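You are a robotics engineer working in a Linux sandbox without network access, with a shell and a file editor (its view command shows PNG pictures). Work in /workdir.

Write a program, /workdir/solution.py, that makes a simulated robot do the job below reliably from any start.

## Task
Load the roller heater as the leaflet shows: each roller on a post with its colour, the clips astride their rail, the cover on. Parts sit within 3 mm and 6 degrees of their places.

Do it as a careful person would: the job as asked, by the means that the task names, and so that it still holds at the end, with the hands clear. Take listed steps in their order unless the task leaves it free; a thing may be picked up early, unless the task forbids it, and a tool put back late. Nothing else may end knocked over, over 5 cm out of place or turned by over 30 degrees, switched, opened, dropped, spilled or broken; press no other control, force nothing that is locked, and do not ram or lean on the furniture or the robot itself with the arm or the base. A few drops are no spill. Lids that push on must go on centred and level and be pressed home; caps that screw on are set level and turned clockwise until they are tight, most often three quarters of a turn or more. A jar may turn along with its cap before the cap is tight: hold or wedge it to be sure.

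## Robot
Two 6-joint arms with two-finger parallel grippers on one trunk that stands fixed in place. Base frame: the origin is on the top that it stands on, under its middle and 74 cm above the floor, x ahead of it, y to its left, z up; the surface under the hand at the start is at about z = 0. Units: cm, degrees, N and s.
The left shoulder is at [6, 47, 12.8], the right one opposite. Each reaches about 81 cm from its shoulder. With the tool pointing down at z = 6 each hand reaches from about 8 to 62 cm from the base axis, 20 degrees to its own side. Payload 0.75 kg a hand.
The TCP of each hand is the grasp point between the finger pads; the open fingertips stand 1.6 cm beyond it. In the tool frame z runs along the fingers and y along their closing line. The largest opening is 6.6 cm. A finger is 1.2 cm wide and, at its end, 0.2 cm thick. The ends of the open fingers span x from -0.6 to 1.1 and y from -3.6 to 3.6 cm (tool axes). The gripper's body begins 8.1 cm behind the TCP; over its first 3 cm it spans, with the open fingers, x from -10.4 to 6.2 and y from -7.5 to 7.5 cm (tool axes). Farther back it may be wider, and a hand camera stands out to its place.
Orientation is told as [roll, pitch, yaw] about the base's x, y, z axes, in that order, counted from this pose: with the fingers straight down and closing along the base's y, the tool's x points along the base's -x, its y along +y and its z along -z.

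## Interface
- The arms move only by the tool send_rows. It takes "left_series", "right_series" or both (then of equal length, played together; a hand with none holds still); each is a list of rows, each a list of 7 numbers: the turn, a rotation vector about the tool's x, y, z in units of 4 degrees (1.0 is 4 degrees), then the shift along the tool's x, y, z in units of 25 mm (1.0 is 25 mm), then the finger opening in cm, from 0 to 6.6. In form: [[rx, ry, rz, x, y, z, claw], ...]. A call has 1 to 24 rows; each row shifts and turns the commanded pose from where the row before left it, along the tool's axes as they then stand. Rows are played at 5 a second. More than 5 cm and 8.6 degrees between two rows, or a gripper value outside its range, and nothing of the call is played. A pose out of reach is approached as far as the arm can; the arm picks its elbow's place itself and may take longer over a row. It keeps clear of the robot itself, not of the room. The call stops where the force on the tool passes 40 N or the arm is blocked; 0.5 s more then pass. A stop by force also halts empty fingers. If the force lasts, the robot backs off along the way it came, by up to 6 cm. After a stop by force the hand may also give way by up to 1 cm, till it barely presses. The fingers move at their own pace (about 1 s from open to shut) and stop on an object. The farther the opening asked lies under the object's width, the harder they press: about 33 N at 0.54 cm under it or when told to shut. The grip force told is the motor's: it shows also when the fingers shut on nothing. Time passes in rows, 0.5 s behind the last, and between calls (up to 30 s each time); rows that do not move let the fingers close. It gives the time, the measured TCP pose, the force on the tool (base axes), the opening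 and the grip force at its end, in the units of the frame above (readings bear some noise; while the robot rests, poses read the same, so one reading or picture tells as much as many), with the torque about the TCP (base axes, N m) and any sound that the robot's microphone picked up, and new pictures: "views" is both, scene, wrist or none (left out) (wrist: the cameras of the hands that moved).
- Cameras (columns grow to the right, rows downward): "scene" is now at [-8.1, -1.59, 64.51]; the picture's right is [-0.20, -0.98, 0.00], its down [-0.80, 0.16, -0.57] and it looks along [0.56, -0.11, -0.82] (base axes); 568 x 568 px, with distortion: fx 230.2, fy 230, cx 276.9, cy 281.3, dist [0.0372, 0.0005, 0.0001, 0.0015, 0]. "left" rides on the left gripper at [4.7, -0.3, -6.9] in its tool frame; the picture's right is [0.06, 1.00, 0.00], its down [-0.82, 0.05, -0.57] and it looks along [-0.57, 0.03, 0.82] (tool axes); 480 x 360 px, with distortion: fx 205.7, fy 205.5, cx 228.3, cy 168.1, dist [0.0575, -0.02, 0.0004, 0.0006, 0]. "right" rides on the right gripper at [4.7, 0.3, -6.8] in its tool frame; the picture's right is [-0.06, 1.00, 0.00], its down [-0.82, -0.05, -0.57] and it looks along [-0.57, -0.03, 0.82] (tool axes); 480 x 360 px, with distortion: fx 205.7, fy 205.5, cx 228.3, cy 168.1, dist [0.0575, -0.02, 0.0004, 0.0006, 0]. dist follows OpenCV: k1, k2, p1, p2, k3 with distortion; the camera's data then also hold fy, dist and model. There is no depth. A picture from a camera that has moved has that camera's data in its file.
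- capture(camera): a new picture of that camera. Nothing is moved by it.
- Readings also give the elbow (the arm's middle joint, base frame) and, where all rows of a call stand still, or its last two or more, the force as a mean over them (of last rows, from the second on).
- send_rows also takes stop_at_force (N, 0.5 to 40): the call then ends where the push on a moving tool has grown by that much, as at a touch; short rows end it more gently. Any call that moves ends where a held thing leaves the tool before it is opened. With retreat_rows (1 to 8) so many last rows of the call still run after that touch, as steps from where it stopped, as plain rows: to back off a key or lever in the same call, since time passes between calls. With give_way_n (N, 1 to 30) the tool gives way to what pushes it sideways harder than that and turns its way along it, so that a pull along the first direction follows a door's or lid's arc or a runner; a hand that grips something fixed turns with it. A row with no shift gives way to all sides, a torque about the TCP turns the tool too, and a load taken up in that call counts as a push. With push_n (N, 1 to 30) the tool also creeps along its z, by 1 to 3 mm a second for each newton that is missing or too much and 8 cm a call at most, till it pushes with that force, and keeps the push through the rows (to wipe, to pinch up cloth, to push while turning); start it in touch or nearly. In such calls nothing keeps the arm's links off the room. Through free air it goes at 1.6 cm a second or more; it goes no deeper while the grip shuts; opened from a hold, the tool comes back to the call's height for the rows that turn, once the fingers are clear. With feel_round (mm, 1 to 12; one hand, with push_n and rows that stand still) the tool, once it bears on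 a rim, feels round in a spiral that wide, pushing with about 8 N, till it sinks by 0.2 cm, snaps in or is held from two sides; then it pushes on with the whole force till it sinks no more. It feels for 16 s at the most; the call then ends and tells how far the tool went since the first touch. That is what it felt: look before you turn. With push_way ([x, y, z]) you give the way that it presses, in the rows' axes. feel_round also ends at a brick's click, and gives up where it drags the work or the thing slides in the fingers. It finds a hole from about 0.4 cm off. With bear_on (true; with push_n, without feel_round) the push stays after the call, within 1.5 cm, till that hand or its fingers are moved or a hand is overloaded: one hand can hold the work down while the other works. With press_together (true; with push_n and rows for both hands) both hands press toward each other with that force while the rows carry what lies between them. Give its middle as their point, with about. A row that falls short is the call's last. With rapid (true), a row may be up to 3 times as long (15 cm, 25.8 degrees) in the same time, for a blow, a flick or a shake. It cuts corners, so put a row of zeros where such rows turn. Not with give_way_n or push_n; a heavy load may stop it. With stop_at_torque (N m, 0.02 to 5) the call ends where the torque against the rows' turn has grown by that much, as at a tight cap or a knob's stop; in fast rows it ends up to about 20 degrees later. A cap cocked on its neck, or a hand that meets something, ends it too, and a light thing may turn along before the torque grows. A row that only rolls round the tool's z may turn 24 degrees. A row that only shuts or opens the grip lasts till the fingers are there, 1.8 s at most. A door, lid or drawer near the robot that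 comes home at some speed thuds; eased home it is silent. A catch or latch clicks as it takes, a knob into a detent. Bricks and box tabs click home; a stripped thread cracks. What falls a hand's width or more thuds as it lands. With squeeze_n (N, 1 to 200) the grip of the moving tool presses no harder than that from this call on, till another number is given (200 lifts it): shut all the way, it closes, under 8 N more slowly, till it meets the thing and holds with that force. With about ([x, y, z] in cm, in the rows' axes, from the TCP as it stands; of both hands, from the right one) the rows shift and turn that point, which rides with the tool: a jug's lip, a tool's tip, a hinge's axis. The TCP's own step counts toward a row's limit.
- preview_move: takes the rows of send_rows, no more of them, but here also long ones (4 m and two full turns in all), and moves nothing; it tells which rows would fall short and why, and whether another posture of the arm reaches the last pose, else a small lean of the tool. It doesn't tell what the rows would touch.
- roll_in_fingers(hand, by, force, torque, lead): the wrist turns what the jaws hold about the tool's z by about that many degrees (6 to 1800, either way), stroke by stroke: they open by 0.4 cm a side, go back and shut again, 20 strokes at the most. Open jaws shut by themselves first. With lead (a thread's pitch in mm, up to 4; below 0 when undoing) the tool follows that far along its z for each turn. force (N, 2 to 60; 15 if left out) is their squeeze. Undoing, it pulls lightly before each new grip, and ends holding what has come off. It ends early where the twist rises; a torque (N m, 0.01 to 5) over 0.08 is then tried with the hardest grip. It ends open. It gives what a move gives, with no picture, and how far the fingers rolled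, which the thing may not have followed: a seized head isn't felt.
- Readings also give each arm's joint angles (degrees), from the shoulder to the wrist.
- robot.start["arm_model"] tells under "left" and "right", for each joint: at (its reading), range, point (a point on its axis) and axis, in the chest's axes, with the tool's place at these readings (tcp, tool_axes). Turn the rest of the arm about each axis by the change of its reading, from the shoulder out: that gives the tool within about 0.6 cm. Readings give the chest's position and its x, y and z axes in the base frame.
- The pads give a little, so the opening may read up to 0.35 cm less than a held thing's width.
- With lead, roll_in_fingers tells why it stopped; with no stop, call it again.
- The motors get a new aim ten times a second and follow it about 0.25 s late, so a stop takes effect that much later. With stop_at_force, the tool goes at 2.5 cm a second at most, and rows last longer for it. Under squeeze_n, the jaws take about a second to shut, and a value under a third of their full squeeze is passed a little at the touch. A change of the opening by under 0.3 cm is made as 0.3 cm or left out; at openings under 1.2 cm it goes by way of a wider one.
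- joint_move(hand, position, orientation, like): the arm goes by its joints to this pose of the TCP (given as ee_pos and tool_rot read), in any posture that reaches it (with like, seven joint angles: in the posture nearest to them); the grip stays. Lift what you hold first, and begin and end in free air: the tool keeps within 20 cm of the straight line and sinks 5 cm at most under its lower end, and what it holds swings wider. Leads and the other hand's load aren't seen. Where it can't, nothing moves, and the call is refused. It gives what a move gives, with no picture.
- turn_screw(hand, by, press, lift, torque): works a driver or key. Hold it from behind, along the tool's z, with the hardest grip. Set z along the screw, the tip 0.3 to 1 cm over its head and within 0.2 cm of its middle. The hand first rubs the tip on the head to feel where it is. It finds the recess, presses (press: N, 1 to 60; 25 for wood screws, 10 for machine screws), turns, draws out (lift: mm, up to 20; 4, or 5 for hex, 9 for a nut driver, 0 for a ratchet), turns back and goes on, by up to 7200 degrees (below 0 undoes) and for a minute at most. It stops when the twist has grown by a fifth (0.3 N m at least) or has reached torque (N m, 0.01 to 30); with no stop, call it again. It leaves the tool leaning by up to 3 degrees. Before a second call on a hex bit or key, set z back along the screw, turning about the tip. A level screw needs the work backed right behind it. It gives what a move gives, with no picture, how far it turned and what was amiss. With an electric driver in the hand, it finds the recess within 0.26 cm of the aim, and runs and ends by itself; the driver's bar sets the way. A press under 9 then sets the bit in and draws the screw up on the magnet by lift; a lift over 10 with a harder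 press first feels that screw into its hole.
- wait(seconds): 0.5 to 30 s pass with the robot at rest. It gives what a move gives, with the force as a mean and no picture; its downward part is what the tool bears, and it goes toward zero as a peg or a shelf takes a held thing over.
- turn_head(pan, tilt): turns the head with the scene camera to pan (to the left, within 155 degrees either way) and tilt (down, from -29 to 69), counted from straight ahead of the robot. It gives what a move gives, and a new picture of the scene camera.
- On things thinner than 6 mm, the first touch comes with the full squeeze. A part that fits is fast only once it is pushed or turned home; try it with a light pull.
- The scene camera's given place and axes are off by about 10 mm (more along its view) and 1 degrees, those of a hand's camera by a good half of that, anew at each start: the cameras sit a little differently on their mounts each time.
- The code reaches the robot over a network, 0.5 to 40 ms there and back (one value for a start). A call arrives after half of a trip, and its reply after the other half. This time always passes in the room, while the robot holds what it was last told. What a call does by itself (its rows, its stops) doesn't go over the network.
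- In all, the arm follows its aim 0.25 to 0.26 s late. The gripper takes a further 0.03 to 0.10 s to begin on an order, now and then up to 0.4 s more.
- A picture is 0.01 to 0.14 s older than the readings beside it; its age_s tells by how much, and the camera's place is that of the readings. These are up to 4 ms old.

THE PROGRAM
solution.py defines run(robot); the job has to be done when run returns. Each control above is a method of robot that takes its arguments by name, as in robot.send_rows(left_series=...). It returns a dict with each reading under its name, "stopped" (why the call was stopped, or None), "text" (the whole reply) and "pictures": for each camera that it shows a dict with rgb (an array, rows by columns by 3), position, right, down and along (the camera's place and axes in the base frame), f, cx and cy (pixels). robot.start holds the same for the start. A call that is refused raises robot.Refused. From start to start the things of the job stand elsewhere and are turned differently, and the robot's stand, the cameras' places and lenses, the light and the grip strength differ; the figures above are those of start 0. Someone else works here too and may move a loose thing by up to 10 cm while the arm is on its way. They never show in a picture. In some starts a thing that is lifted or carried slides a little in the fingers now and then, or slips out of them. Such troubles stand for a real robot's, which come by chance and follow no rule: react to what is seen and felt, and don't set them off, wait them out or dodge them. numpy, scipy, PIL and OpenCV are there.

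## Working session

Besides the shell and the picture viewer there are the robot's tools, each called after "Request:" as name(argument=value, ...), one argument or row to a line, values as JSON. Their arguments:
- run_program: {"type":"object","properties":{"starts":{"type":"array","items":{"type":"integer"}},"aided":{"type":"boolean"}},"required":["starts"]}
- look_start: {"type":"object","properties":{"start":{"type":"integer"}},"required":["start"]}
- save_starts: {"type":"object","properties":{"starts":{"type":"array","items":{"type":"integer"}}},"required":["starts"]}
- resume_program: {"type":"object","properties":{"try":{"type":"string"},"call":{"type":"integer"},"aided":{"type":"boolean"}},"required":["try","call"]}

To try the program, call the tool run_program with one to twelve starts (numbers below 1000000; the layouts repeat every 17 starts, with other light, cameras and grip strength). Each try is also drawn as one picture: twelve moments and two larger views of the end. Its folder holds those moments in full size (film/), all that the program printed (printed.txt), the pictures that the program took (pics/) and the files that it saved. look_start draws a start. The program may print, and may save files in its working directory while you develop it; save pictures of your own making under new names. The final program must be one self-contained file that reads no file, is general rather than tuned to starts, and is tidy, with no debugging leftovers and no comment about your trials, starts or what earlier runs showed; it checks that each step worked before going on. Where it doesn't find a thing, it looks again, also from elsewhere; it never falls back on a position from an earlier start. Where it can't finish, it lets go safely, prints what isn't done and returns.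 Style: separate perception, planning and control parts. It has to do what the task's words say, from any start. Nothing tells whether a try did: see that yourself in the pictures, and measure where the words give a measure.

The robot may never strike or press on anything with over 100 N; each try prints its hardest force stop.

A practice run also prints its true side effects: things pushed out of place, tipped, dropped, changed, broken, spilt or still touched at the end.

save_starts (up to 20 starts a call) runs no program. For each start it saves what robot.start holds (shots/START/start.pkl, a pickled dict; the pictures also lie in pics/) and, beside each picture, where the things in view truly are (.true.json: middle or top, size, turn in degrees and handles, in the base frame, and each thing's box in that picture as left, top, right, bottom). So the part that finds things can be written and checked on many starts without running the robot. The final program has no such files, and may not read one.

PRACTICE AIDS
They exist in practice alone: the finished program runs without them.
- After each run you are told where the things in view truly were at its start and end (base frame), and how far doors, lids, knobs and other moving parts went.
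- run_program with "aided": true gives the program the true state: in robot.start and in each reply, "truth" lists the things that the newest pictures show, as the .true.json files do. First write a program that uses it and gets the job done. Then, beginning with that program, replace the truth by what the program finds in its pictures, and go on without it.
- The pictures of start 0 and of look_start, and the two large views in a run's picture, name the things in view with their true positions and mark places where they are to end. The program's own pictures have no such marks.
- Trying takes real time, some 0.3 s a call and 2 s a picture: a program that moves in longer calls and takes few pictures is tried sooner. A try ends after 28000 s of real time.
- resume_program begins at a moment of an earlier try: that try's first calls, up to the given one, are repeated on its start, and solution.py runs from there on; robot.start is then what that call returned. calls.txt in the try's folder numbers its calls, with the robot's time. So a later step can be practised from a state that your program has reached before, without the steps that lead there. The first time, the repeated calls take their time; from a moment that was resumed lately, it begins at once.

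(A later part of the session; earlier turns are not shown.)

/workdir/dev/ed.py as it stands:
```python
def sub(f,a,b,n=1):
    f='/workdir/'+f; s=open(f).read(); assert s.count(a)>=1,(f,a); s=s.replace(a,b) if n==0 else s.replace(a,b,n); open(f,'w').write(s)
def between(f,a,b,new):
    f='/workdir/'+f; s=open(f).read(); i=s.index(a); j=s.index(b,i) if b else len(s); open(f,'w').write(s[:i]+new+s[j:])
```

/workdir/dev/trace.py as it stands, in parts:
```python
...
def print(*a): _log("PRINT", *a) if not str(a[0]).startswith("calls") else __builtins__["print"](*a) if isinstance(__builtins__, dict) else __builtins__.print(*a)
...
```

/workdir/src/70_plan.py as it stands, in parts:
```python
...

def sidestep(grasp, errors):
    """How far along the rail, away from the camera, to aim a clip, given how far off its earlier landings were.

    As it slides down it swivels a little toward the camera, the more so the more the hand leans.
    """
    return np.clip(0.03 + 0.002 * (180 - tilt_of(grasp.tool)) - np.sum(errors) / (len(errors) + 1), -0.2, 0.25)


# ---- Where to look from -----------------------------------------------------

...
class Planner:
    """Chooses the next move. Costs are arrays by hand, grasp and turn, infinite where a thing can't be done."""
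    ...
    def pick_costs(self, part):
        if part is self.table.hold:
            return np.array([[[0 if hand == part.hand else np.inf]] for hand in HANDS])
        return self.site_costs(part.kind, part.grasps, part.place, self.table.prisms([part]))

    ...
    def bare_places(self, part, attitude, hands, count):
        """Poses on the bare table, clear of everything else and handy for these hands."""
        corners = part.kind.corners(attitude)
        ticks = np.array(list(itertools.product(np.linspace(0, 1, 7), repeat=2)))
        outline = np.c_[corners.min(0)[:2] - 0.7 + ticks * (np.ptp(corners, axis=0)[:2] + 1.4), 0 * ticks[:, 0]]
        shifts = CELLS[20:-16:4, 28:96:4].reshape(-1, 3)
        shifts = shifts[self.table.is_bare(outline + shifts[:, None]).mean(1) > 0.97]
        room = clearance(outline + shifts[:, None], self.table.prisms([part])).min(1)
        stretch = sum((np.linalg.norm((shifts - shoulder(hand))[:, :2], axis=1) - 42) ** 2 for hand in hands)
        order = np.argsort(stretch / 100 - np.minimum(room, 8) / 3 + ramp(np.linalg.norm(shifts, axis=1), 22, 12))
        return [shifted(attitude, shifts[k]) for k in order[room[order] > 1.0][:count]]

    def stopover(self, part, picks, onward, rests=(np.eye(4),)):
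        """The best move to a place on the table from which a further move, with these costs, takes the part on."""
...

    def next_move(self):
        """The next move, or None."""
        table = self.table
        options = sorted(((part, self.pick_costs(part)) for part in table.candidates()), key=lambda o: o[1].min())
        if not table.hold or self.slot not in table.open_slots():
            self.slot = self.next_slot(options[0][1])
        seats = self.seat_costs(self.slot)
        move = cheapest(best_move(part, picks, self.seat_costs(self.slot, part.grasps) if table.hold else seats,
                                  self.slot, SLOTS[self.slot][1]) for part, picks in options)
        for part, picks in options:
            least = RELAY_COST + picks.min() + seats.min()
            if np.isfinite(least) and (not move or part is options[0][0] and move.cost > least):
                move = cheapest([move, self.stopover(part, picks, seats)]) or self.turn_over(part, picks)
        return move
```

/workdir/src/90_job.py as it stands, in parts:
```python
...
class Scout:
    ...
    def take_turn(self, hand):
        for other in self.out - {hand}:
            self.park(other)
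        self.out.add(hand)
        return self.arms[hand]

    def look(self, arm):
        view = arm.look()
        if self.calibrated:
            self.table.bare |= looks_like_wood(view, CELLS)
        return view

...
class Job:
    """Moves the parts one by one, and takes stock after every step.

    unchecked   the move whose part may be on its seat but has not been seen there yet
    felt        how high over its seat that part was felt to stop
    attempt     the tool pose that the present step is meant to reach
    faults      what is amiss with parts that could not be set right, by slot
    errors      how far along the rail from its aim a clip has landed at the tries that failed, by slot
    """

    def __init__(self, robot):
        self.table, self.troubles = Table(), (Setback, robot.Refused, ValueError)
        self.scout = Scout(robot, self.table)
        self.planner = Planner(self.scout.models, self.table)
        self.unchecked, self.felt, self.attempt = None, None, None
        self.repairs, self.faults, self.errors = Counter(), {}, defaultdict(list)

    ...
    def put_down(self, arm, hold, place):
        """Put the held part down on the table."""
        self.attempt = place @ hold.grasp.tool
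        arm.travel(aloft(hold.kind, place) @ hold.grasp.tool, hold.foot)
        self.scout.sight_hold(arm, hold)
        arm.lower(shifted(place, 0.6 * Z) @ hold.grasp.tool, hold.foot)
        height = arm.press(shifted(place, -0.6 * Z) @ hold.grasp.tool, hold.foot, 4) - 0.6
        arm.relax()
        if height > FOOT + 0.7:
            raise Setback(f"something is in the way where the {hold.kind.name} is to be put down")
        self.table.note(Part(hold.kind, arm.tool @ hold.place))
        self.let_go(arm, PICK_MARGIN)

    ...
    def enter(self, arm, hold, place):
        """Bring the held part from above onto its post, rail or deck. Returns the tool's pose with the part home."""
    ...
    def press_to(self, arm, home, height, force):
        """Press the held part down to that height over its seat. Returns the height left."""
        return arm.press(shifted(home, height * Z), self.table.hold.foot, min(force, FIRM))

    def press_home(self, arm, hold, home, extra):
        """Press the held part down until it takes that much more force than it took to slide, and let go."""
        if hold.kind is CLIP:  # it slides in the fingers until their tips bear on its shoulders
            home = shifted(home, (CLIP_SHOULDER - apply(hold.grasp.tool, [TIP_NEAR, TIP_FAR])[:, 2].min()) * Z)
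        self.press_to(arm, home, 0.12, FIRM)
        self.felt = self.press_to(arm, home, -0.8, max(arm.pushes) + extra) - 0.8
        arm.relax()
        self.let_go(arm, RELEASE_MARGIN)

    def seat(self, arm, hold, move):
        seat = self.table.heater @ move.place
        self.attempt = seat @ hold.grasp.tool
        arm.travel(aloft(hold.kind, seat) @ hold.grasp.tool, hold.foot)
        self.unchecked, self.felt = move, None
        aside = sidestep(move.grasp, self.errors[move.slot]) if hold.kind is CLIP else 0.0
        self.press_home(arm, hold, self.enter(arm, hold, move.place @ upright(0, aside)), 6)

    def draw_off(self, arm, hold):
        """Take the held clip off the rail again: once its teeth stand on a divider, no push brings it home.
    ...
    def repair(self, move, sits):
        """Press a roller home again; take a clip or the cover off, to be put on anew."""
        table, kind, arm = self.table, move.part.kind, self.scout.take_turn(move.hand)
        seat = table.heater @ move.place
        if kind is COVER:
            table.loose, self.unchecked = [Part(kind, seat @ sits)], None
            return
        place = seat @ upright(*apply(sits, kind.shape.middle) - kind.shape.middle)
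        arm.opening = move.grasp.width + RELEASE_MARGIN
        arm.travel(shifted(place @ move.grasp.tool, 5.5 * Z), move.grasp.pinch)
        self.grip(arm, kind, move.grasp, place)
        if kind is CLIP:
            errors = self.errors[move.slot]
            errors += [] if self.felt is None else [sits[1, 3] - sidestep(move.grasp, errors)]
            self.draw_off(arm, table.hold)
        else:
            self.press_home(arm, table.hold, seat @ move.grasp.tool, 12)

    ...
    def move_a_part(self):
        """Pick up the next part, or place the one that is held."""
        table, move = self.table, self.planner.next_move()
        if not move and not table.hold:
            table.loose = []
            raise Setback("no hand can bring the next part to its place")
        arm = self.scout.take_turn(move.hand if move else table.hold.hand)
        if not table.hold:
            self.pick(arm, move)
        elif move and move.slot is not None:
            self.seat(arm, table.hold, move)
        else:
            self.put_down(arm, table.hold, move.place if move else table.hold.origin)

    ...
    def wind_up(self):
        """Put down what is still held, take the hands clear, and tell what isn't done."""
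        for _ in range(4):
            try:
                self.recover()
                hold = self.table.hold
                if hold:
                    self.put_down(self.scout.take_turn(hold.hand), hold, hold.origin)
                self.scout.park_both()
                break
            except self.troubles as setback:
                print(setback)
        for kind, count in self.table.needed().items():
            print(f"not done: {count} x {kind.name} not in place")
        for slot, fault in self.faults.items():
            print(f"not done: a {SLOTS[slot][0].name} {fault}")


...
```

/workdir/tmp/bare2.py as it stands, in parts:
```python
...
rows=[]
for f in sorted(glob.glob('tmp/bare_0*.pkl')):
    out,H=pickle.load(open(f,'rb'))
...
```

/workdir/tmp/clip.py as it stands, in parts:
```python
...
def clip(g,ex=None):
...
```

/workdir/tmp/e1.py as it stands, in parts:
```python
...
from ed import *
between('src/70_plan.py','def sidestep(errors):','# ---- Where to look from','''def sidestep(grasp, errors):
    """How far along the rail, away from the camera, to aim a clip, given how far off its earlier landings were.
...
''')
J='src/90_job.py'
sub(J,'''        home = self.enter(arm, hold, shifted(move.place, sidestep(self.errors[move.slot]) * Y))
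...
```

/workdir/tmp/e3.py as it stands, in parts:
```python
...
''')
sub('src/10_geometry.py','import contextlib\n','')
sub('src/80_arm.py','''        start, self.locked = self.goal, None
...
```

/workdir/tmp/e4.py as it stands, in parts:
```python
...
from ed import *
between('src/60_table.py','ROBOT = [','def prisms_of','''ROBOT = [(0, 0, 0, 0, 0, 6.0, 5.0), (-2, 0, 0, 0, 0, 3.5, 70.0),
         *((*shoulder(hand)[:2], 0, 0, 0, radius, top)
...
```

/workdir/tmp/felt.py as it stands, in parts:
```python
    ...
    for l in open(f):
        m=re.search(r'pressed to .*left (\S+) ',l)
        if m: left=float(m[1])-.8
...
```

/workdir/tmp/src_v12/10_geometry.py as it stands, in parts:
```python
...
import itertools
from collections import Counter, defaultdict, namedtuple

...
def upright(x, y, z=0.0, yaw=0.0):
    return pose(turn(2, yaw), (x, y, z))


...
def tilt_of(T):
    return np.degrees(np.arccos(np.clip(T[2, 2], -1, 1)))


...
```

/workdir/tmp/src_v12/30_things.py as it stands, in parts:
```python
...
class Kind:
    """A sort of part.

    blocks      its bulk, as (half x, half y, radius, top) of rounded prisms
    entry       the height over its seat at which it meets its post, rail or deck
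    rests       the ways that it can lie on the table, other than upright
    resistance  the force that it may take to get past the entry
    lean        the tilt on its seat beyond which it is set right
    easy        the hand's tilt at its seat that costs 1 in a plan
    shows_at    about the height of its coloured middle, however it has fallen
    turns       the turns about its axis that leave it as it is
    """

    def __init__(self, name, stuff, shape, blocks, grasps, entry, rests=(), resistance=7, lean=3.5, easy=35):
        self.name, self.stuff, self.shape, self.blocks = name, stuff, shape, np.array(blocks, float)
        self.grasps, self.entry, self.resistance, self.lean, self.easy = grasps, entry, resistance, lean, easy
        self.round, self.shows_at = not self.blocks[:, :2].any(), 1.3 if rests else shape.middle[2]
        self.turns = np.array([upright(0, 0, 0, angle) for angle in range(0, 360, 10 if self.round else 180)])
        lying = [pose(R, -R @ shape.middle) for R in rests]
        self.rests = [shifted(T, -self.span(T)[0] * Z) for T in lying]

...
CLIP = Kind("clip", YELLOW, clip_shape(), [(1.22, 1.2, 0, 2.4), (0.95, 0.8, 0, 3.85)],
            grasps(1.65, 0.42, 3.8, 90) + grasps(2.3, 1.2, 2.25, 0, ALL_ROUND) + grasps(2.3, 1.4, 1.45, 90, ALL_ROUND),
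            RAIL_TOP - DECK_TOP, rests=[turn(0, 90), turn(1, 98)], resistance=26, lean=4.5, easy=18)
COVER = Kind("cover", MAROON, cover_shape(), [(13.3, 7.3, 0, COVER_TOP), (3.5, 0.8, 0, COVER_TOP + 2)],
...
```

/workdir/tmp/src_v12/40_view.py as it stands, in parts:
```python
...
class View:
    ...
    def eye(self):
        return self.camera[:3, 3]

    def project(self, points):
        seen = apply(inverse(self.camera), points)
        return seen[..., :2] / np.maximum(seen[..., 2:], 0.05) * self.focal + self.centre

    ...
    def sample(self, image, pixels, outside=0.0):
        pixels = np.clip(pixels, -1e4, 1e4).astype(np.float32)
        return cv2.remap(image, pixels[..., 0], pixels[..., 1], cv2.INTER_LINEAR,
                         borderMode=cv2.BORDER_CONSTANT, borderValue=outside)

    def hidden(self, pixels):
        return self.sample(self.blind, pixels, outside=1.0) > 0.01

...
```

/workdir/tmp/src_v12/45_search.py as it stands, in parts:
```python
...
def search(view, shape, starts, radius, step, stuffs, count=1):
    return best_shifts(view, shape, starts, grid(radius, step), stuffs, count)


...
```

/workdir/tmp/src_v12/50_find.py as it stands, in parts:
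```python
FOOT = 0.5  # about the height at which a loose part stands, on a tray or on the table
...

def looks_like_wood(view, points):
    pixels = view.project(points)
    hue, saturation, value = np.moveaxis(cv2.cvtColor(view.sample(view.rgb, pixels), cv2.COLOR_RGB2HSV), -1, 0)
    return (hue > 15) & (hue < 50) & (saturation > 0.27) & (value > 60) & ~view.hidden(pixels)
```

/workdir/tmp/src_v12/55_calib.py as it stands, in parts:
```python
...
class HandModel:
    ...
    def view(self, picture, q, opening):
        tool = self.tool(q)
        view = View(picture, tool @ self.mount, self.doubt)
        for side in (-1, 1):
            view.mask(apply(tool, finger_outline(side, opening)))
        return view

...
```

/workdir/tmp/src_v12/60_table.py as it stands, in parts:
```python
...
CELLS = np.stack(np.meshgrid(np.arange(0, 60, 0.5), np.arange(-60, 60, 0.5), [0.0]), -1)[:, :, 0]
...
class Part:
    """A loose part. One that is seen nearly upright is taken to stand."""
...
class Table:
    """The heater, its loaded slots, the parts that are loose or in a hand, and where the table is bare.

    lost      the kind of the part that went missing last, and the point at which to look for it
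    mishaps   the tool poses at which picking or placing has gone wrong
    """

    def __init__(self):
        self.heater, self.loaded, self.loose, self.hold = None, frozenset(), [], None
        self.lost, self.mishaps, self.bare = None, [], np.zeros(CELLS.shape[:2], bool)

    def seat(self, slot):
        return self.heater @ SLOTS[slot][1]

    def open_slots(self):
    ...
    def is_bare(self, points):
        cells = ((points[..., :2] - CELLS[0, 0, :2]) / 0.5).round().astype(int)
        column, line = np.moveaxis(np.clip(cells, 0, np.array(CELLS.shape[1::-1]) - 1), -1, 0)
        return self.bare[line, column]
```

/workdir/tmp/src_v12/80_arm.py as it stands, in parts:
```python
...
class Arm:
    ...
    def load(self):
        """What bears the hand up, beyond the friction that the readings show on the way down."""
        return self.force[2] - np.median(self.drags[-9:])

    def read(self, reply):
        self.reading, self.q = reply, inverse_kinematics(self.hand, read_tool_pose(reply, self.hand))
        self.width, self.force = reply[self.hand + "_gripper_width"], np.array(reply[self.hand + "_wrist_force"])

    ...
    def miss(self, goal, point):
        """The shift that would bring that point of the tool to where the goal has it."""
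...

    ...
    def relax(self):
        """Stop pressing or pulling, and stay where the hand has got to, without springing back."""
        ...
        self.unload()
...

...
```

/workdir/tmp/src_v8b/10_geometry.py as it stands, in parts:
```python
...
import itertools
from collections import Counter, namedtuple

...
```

View /workdir/tmp/a.png

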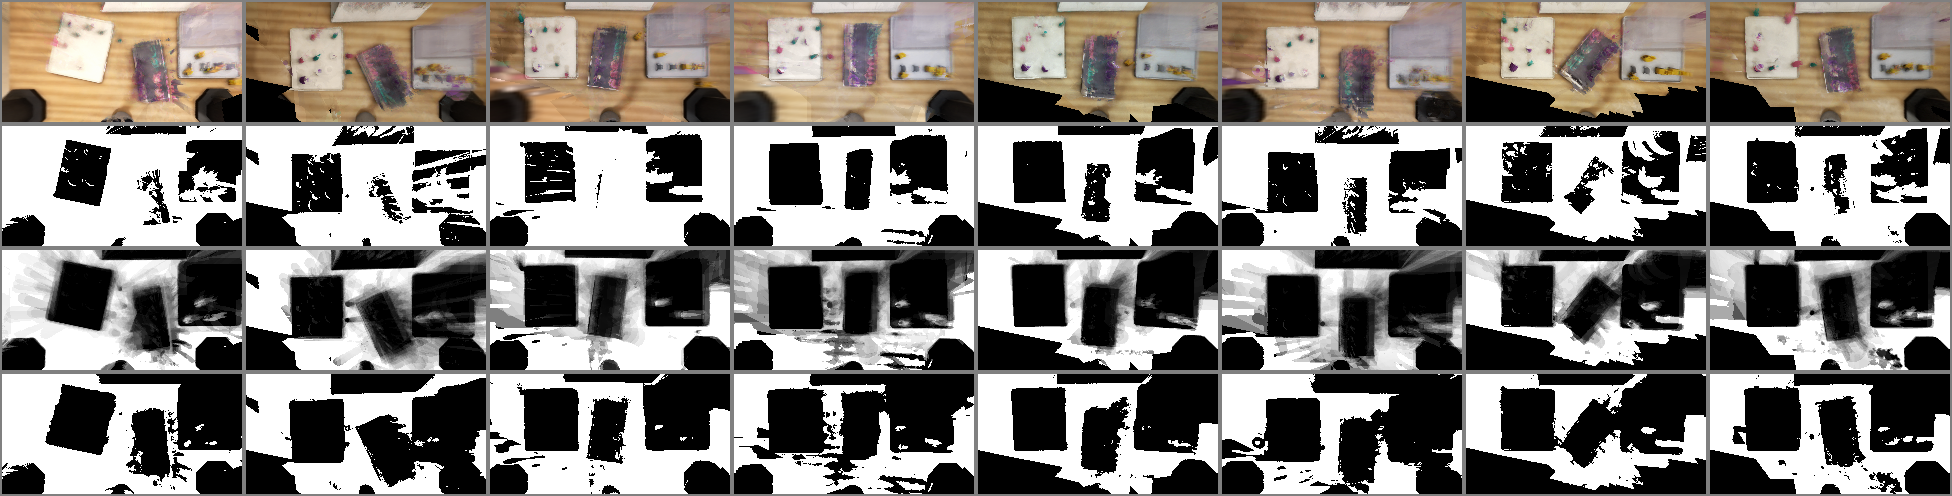

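```bash
cd /workdir && cat > tmp/e2.py <<'EOF'
import sys; sys.path.insert(0,'dev')
from ed import *
F,T,P,J='src/50_find.py','src/60_table.py','src/70_plan.py','src/90_job.py'
between(F,'def looks_like_wood',None,'''def wood_votes(view, points):
    """Votes for and against bare wood at these points. Those against count less, since things hide the table."""
    pixels = view.project(points)
    hue, saturation, value = np.moveaxis(cv2.cvtColor(view.sample(view.rgb, pixels), cv2.COLOR_RGB2HSV), -1, 0)
    return np.where((hue > 15) & (hue < 50) & (saturation > 0.27) & (value > 60), 1.0, -0.5) * ~view.hidden(pixels)


''')
sub(T,"np.zeros(CELLS.shape[:2], bool)","np.zeros(CELLS.shape[:2])")
sub(T,"""    mishaps   the tool poses at which picking or placing has gone wrong
""","""    mishaps   the tool poses at which picking or placing has gone wrong
    bare      for each cell of the table, the sum of the votes on whether it is bare
""")
sub(T,"        return self.bare[line, column]\n","""        return self.bare[line, column] > 0

    def rule_out(self, point):
        self.bare[np.linalg.norm(CELLS - point, axis=-1) < 3] = -np.inf
""")
between(P,'def sidestep(grasp, errors):','# ---- Where to look from','''def lead(grasp):
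    """How far along the rail to aim a clip: it swivels toward the camera as it slides, the more if the hand leans."""
    return 0.02 + 0.002 * (180 - tilt_of(grasp.tool))


''')
sub(P,"corners.min(0)[:2] - 0.7 + ticks * (np.ptp(corners, axis=0)[:2] + 1.4)","corners.min(0)[:2] - 1.0 + ticks * (np.ptp(corners, axis=0)[:2] + 2.0)")
sub(P,'''    def next_move(self):''','''    def refuge(self, hold):
        """Where to put down a part that isn't to go on."""
        move = self.stopover(hold, self.pick_costs(hold), self.pick_costs(hold))
        return move.place if move else hold.origin

    def next_move(self):''')
sub(J,"self.table.bare |= looks_like_wood(view, CELLS)","self.table.bare += wood_votes(view, CELLS)")
sub(J,"    errors      how far along the rail from its aim a clip has landed at the tries that failed, by slot\n",
      "    nudges      how far along the rail, away from the camera, a clip's aim is moved after failed tries, by slot\n")
sub(J,"self.repairs, self.faults, self.errors = Counter(), {}, defaultdict(list)","self.repairs, self.faults, self.nudges = Counter(), {}, Counter()")
sub('src/10_geometry.py',"Counter, defaultdict, namedtuple","Counter, namedtuple")
sub(J,"aside = sidestep(move.grasp, self.errors[move.slot]) if","aside = lead(move.grasp) + self.nudges[move.slot] if")
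sub(J,'''            errors = self.errors[move.slot]
            errors += [] if self.felt is None else [sits[1, 3] - sidestep(move.grasp, errors)]
            self.draw_off(arm, table.hold)
''','''            self.draw_off(arm, table.hold)
            self.nudges[move.slot] -= np.clip(sits[1, 3] - 0.03, -0.07, 0.07)
''')
sub(J,'''        if height > FOOT + 0.7:
''','''        if height > (1.0 if place is hold.origin else 0.45):
            self.table.rule_out(place[:3, 3])
''')
sub(J,'''        self.felt = self.press_to(arm, home, -0.8, max(arm.pushes) + extra) - 0.8
        arm.relax()
''','''        self.press_to(arm, home, -0.8, max(arm.pushes) + extra)
        arm.relax()
        self.felt = -arm.miss(home, hold.foot)[2]
''')
sub(J,"self.put_down(self.scout.take_turn(hold.hand), hold, hold.origin)","self.put_down(self.scout.take_turn(hold.hand), hold, self.planner.refuge(hold))")
sub(J,'''            self.put_down(arm, table.hold, move.place if move else table.hold.origin)''','''            self.put_down(arm, table.hold, move.place if move else table.hold.origin)''')
EOF
python3 tmp/e2.py; grep -n '\blead\b' src/*.py | cut -c1-140; grep -n 'bare' dev/*.py tmp/p2.py | cut -c1-160
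```

```text
src/70_plan.py:91:def lead(grasp):
src/90_job.py:132:        return max(leads, key=lambda lead: sum(np.linalg.norm(lead[1] - point) < 3 for _, point in leads), default=None)
src/90_job.py:145:                lead = self.best_lead(views[-8:], examined)
src/90_job.py:146:                if lead:
src/90_job.py:147:                    examined.append(lead[1])
src/90_job.py:148:                    self.examine(*lead)
src/90_job.py:351:        aside = lead(move.grasp) + self.nudges[move.slot] if hold.kind is CLIP else 0.0
src/90_job.py:462:        """Take steps until the heater is loaded or the steps lead nowhere."""
dev/mkat.py:12:            sc=job.scout; t=job.table; K=G['KINDS']; st=dict(k=len(G['_CALLS']),heater=t.heater,loaded=t.loaded,bare=t.bare,out=sc.out,loose=[(K.
dev/mkresume.py:11:            t=job.table; K=G['KINDS']; st=dict(k=len(G['_CALLS']),heater=t.heater,loaded=t.loaded,bare=t.bare,out=sc.out,loose=[(K.index(p.ki
dev/trace.py:80:    t = job.table; t.heater, t.loaded, t.bare = st['heater'], st['loaded'], st['bare']
tmp/p2.py:10:    p=r['pictures']['scene']; t.bare=cv2.morphologyEx(looks_like_wood(View(p,read_camera_pose(p),SCENE_DOUBT),CELLS).astype(np.uint8),cv2.MORPH_CLO
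```

```bash
cd /workdir && sed -i 's/^def lead(grasp):/def overshoot(grasp):/' src/70_plan.py && sed -i 's/aside = lead(move.grasp)/aside = overshoot(move.grasp)/' src/90_job.py && sed -i 's/looks_like_wood(View(p,read_camera_pose(p),SCENE_DOUBT),CELLS)/(wood_votes(View(p,read_camera_pose(p),SCENE_DOUBT),CELLS)>0)/' tmp/p2.py && cat > tmp/bare3.py <<'EOF'
import sys,glob,re; sys.path.insert(0,'dev')
from load import *
rows=[]
for f in sorted(glob.glob('tmp/bare_0*.pkl')):
    out,H=pickle.load(open(f,'rb'))
    rgb=np.array([o[1] for o in out]).astype(np.float32); hid=np.array([o[2] for o in out])
    hsv=np.array([cv2.cvtColor(r,cv2.COLOR_RGB2HSV) for r in rgb]); h,s,v=np.moveaxis(hsv,-1,0)
    votes=np.where((h>15)&(h<50)&(s>.27)&(v>60),1,-.5)*~hid; ims=[]
    m=np.ma.median(np.ma.array(rgb,mask=np.repeat(hid[...,None],3,-1)),0).filled(0)
    for n in (6,len(out)):
        t=Table(); t.heater=H; t.bare=votes[:n].sum(0); P=Planner(None,t); im=m*(.5+.5*(t.bare>0))[...,None]
        pl=P.bare_places(Part(CLIP,upright(0,90)),np.eye(4),['right','right'],500); pl2=P.bare_places(Part(CLIP,upright(0,90)),np.eye(4),['right','left'],6)
        for k,T in enumerate(pl): im[int((T[1,3]+60)*2),int(T[0,3]*2)]=(0,0,255)
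        for T in pl[:6]: y,x=int((T[1,3]+60)*2),int(T[0,3]*2); im[y-1:y+2,x-1:x+2]=(255,0,0)
        for T in pl2[:6]: y,x=int((T[1,3]+60)*2),int(T[0,3]*2); im[y-1:y+2,x-1:x+2]=(0,255,0)
        ims.append(im); print(len(pl),end=' ')
    rows.append(np.vstack([np.pad(np.transpose(i,(1,0,2))[::-1,::-1],((2,2),(2,2),(0,0)),constant_values=128) for i in ims]))
im=np.vstack([np.hstack(rows[:4]),np.hstack(rows[4:])])
cv2.imwrite('tmp/a.png',cv2.resize(im[...,::-1].astype(np.uint8),None,fx=1.6,fy=1.6))
rise=[]
for f in glob.glob('runs/04[2-4]*/trace.txt'):
    L=open(f).read().split('\n')
    for a,b,c in zip(L,L[1:],L[2:]):
        if 'pressed to' in a and 'to 4 N' not in a and ' go ' in b and 'fingers' in c: rise.append(-float(re.search(r'miss \[.*?\] \[\S+ \S+ (\S+)\]',b)[1]))
print('\nrise on relax',len(rise),np.percentile(rise,[0,1,5,50,95,99,100]).round(2))
EOF
python3 tmp/bare3.py
```

```text
185 250 128 155 113 174 66 119 147 153 180 156 130 129 131 154 
rise on relax 336 [-0.66 -0.03 -0.02  0.01  0.16  0.39  0.56]
```

View /workdir/tmp/a.png

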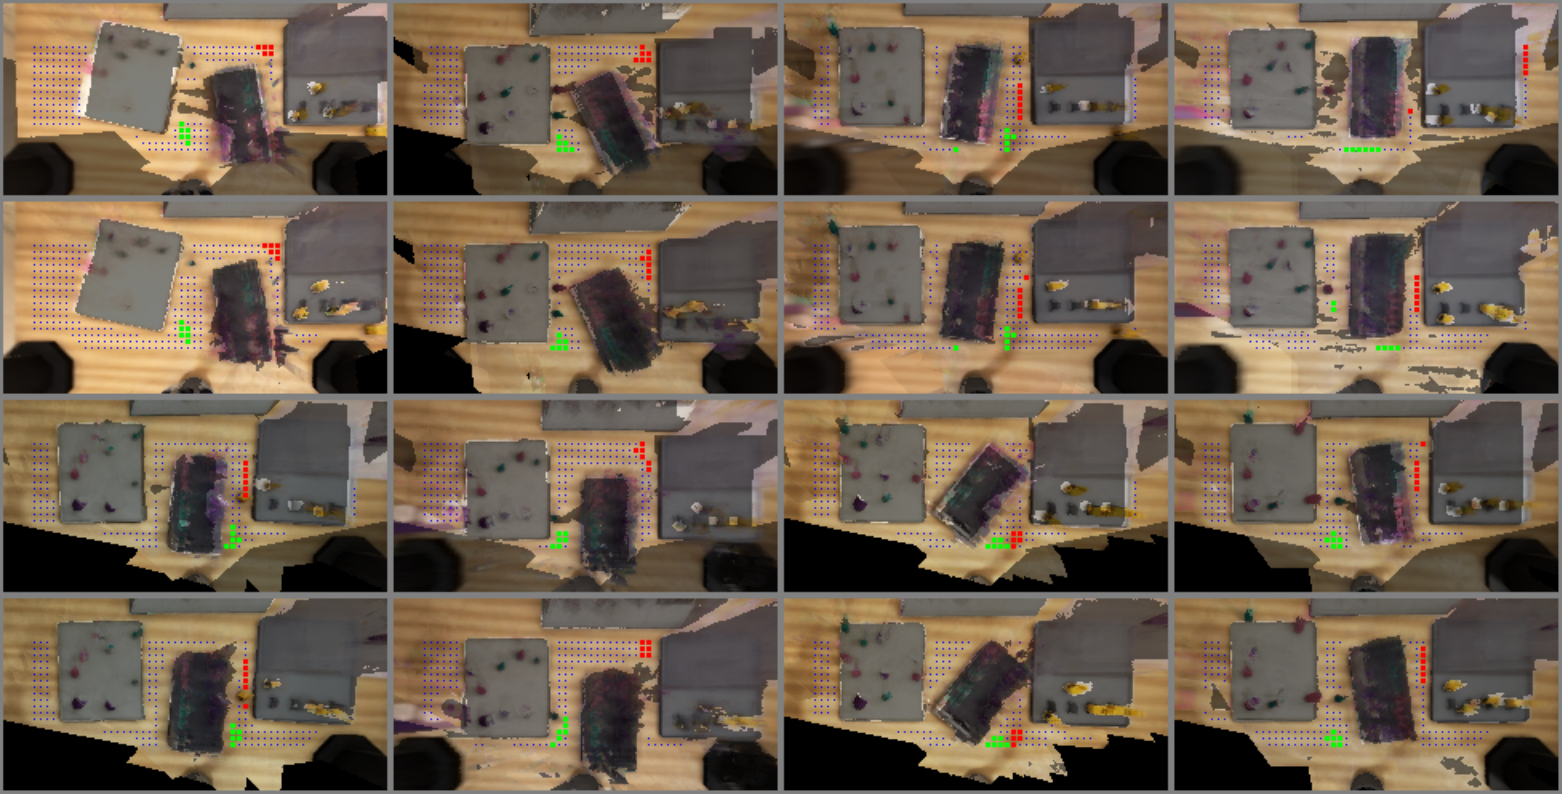

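```bash
cd /workdir && cat > tmp/rise.py <<'EOF'
import glob,re,numpy as np,sys
for f in sorted(sum((glob.glob('runs/%s*/trace.txt'%p) for p in sys.argv[1:]),[])):
    L=open(f).read().split('\n')
    for k,(a,b,c) in enumerate(zip(L,L[1:],L[2:])):
        if 'pressed to' in a and 'to 4 N' not in a and ' go ' in b and 'fingers' in c:
            r=-float(re.search(r'miss \[.*?\] \[\S+ \S+ (\S+)\]',b)[1])
            if abs(r)>.1: print(f[5:17],a.split()[0],'rise',r,[l[5:].strip() for l in L[k:k+20] if 'SITS' in l][:1])
EOF
python3 tmp/rise.py 043 044
```

```text
043_start121 478 rise 0.13 ['SITS 7 [0.6 -0.2 0.0][0.03 0.04 0.01] n 1 felt -0.07']
043_start124 98 rise 0.56 ['SITS 0 [-0.1 1.3 0.0][-0.15 0.01 -0.05] n 1 felt -0.06']
043_start125 116 rise 0.23 ['SITS 2 [-0.0 0.7 -0.0][-0.07 -0.01 -0.10] n 1 felt -0.13']
043_start125 977 rise 0.11 ['SITS 14 [-0.0 0.1 0.1][0.04 0.02 -0.06] n 1 felt -0.07']
043_start127 374 rise 0.36 ['SITS 8 [-0.3 0.4 -0.0][0.08 -0.04 -0.12] n 1 felt -0.17']
044_start120 261 rise 0.12 ['SITS 4 [0.0 0.1 0.0][0.01 0.06 0.06] n 1 felt -0.01']
044_start120 333 rise 0.25 ['SITS 5 [-0.3 0.5 0.0][-0.08 -0.00 0.07] n 1 felt -0.03']
044_start124 1230 rise -0.66 ['SITS 13 [-0.1 -2.0 -0.9][0.05 0.04 -0.01] n 2 felt 0.59']
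```

```bash
cd /workdir && python3 - <<'EOF'
import sys; sys.path.insert(0,'dev')
from ed import *
sub('src/90_job.py','''        self.press_to(arm, home, -0.8, max(arm.pushes) + extra)
        arm.relax()
        self.felt = -arm.miss(home, hold.foot)[2]
''','''        pressed = self.press_to(arm, home, -0.8, max(arm.pushes) + extra) - 0.8
        arm.relax()
        self.felt = min(pressed, -arm.miss(home, hold.foot)[2])
''')
EOF
dev/build.sh; awk 'length>120' src/*.py; cp -r src tmp/src_v13; dev/t.sh 044_start124 608 626 | cut -c1-130
```

```text
2315 solution.py
 608 go l [24.61 9.26 6.84] miss [.2 .1 .1] [.02 .03 -.19] b0.1 L[-.03 -.02 .08] F [0 1 8] w 1.6
 609 go l [24.57 9.29 6.83] miss [.2 .0 -.2] [.06 .01 -.24] b0.1 P2.2 L[-.04 .04 -.21] F [-6 7 5] w 1.6
 610 go l [24.60 9.29 6.64] miss [.0 0 .2] [.03 .01 -.06] b0.1 P4.9 L[-.02 -.08 .14] F [-3 4 8] w 1.6
 611 go l [24.60 9.30 6.41] miss [.0 .0 .2] [.03 .00 -.02] b0.1 P5.6 L[-.04 .04 .16] F [-2 1 10] w 1.6
 611 pressed to 26 N, left .11 miss [.03 .00] push 6 max 6
 612 go l [24.61 9.30 6.29] miss [.2 -.1 -.1] [.03 -.01 -.14] b0.1 P5.8 L[.06 .06 .06] F [0 0 10] w 1.6
 613 go l [24.62 9.33 5.99] miss [-.1 0 .0] [.01 -.04 .06] b0.1 P7.4 L[-.00 .01 -.01] F [-2 3 9] w 1.6
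 614 go l [24.64 9.33 5.76] miss [-.1 .1 .1] [-.01 -.04 -.02] b0.1 P6.7 L[-.05 -.06 -.06] F [-1 3 10] w 1.6
 615 go l [24.62 9.33 5.54] miss [0 0 .1] [.01 -.03 -.04] b0.1 P7.0 L[.02 .02 .14] F [0 -2 13] w 1.6
 616 go l [24.64 9.30 5.36] miss [.1 0 -.1] [-.01 -.01 -.07] b0.1 P7.4 L[.05 .06 -.06] F [1 -2 12] w 1.6
 617 go l [24.62 9.30 5.20] miss [.1 .0 -.1] [.01 -.01 -.04] b0.1 P8.2 L[-.01 .11 -.11] F [-0 1 12] w 1.6
 617 pressed to 26 N, left .04 miss [.01 -.01] push 9 max 9
 618 go l [24.63 9.32 5.11] miss [.1 .1 .0] [.00 -.03 -.15] b0.1 P8.6 L[-.01 .09 -.02] F [-6 13 12] w 1.6
 619 go l [24.61 9.33 5.11] miss [.1 .1 .0] [.02 -.03 -.25] b0.1 P10.4 L[-.01 .02 -.01] F [-10 16 12] w 1.6
 620 go l [24.61 9.34 5.10] miss [.1 .0 .1] [.02 -.04 -.25] b0.1 P13.3 L[.01 -.08 .12] F [-8 12 14] w 1.6
 620 pressed to 15 N, left .86 miss [.02 -.04] push 16 max 16
 621 go l [24.54 9.12 9.18] miss [-.1 -.2 .0] [-.00 -.01 -.01] b0.1 F [-8 14 -5] w 1.6
 622 fingers 2.3 -> 2.2
 623 go l [24.69 9.15 14.62] miss [.2 .2 .0] [-.13 .05 -.12] b0.0 F [-2 2 -7] w 2.28
 623 CHECK_SEATED
 624 fit heater 217/248 s0.00 at [30.13 -.68 .04] yaw 141.6 tilt .2 d [.2 .2 0][-.10 -.00 .04]
 624 fit clip 115/123 s0.95 at [24.74 9.25 5.21] yaw 141.8 tilt 1.4 d [.4 1.1 .2][-.03 .08 .21]
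 624 SEEN 10 [.4 1.1 .2][-.03 .08 .21] eye [0 -.3 1.0]
 625 go l [14.48 11.78 15.83] miss [.9 .2 .2] [-.13 .14 -.33] b0.0 F [4 -10 2] w 6.61
 626 fit heater 178/196 s0.00 at [30.08 -.67 .20] yaw 141.6 tilt .2 d [.1 .1 0][-.05 .02 .20]
 626 fit clip 134/147 s0.92 at [24.67 9.29 5.33] yaw 142.4 tilt 2.0 d [-.6 1.7 .8][.01 .06 .16]
 626 SEEN 10 [-.6 1.7 .8][.01 .06 .16] eye [.7 0 .7]
 626 SITS 10 [-.2 1.5 .3][-.03 .08 .11] n 2 felt .06
 626 PLAN ('right', 'clip', '[26.1 -35.2 2.4]', 'grasp', 1, 'pitch 8', 'slot', 11, '[10.4 -1.5 5.0]', 'tilt 0', 'cost 2.4')
 626 PARK
```

```bash
cd /workdir && python3 - <<'EOF'
import sys; sys.path.insert(0,'dev')
from ed import *
J,T='src/90_job.py','src/30_things.py'
sub(J,"self.enter(arm, hold, move.place @ upright(0, aside)), 6)","self.enter(arm, hold, move.place @ upright(0, aside)), hold.kind.press)")
sub(J,"seat @ move.grasp.tool, 12)","seat @ move.grasp.tool, 2 * kind.press)")
sub(T,"""    lean        the tilt""","""    press       the force that presses it home, beyond what it takes to slide
    lean        the tilt""")
sub(T,"rests=(), resistance=7, lean=3.5, easy=35):","rests=(), resistance=7, press=6, lean=3.5, easy=35):")
sub(T,"""        self.grasps, self.entry, self.resistance, self.lean, self.easy = grasps, entry, resistance, lean, easy
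""","""        self.grasps, self.entry, self.lean, self.easy = grasps, entry, lean, easy
        self.resistance, self.press = resistance, press
""")
sub(T,"resistance=26, lean=4.5","resistance=26, press=9, lean=4.5")
EOF
dev/build.sh; awk 'length>120' src/*.py; rm -rf tmp/src_v13; cp -r src tmp/src_v13; python3 -c "print([(s,s%17) for s in range(128,146)])"
```

```text
2317 solution.py
[(128, 9), (129, 10), (130, 11), (131, 12), (132, 13), (133, 14), (134, 15), (135, 16), (136, 0), (137, 1), (138, 2), (139, 3), (140, 4), (141, 5), (142, 6), (143, 7), (144, 8), (145, 9)]
```

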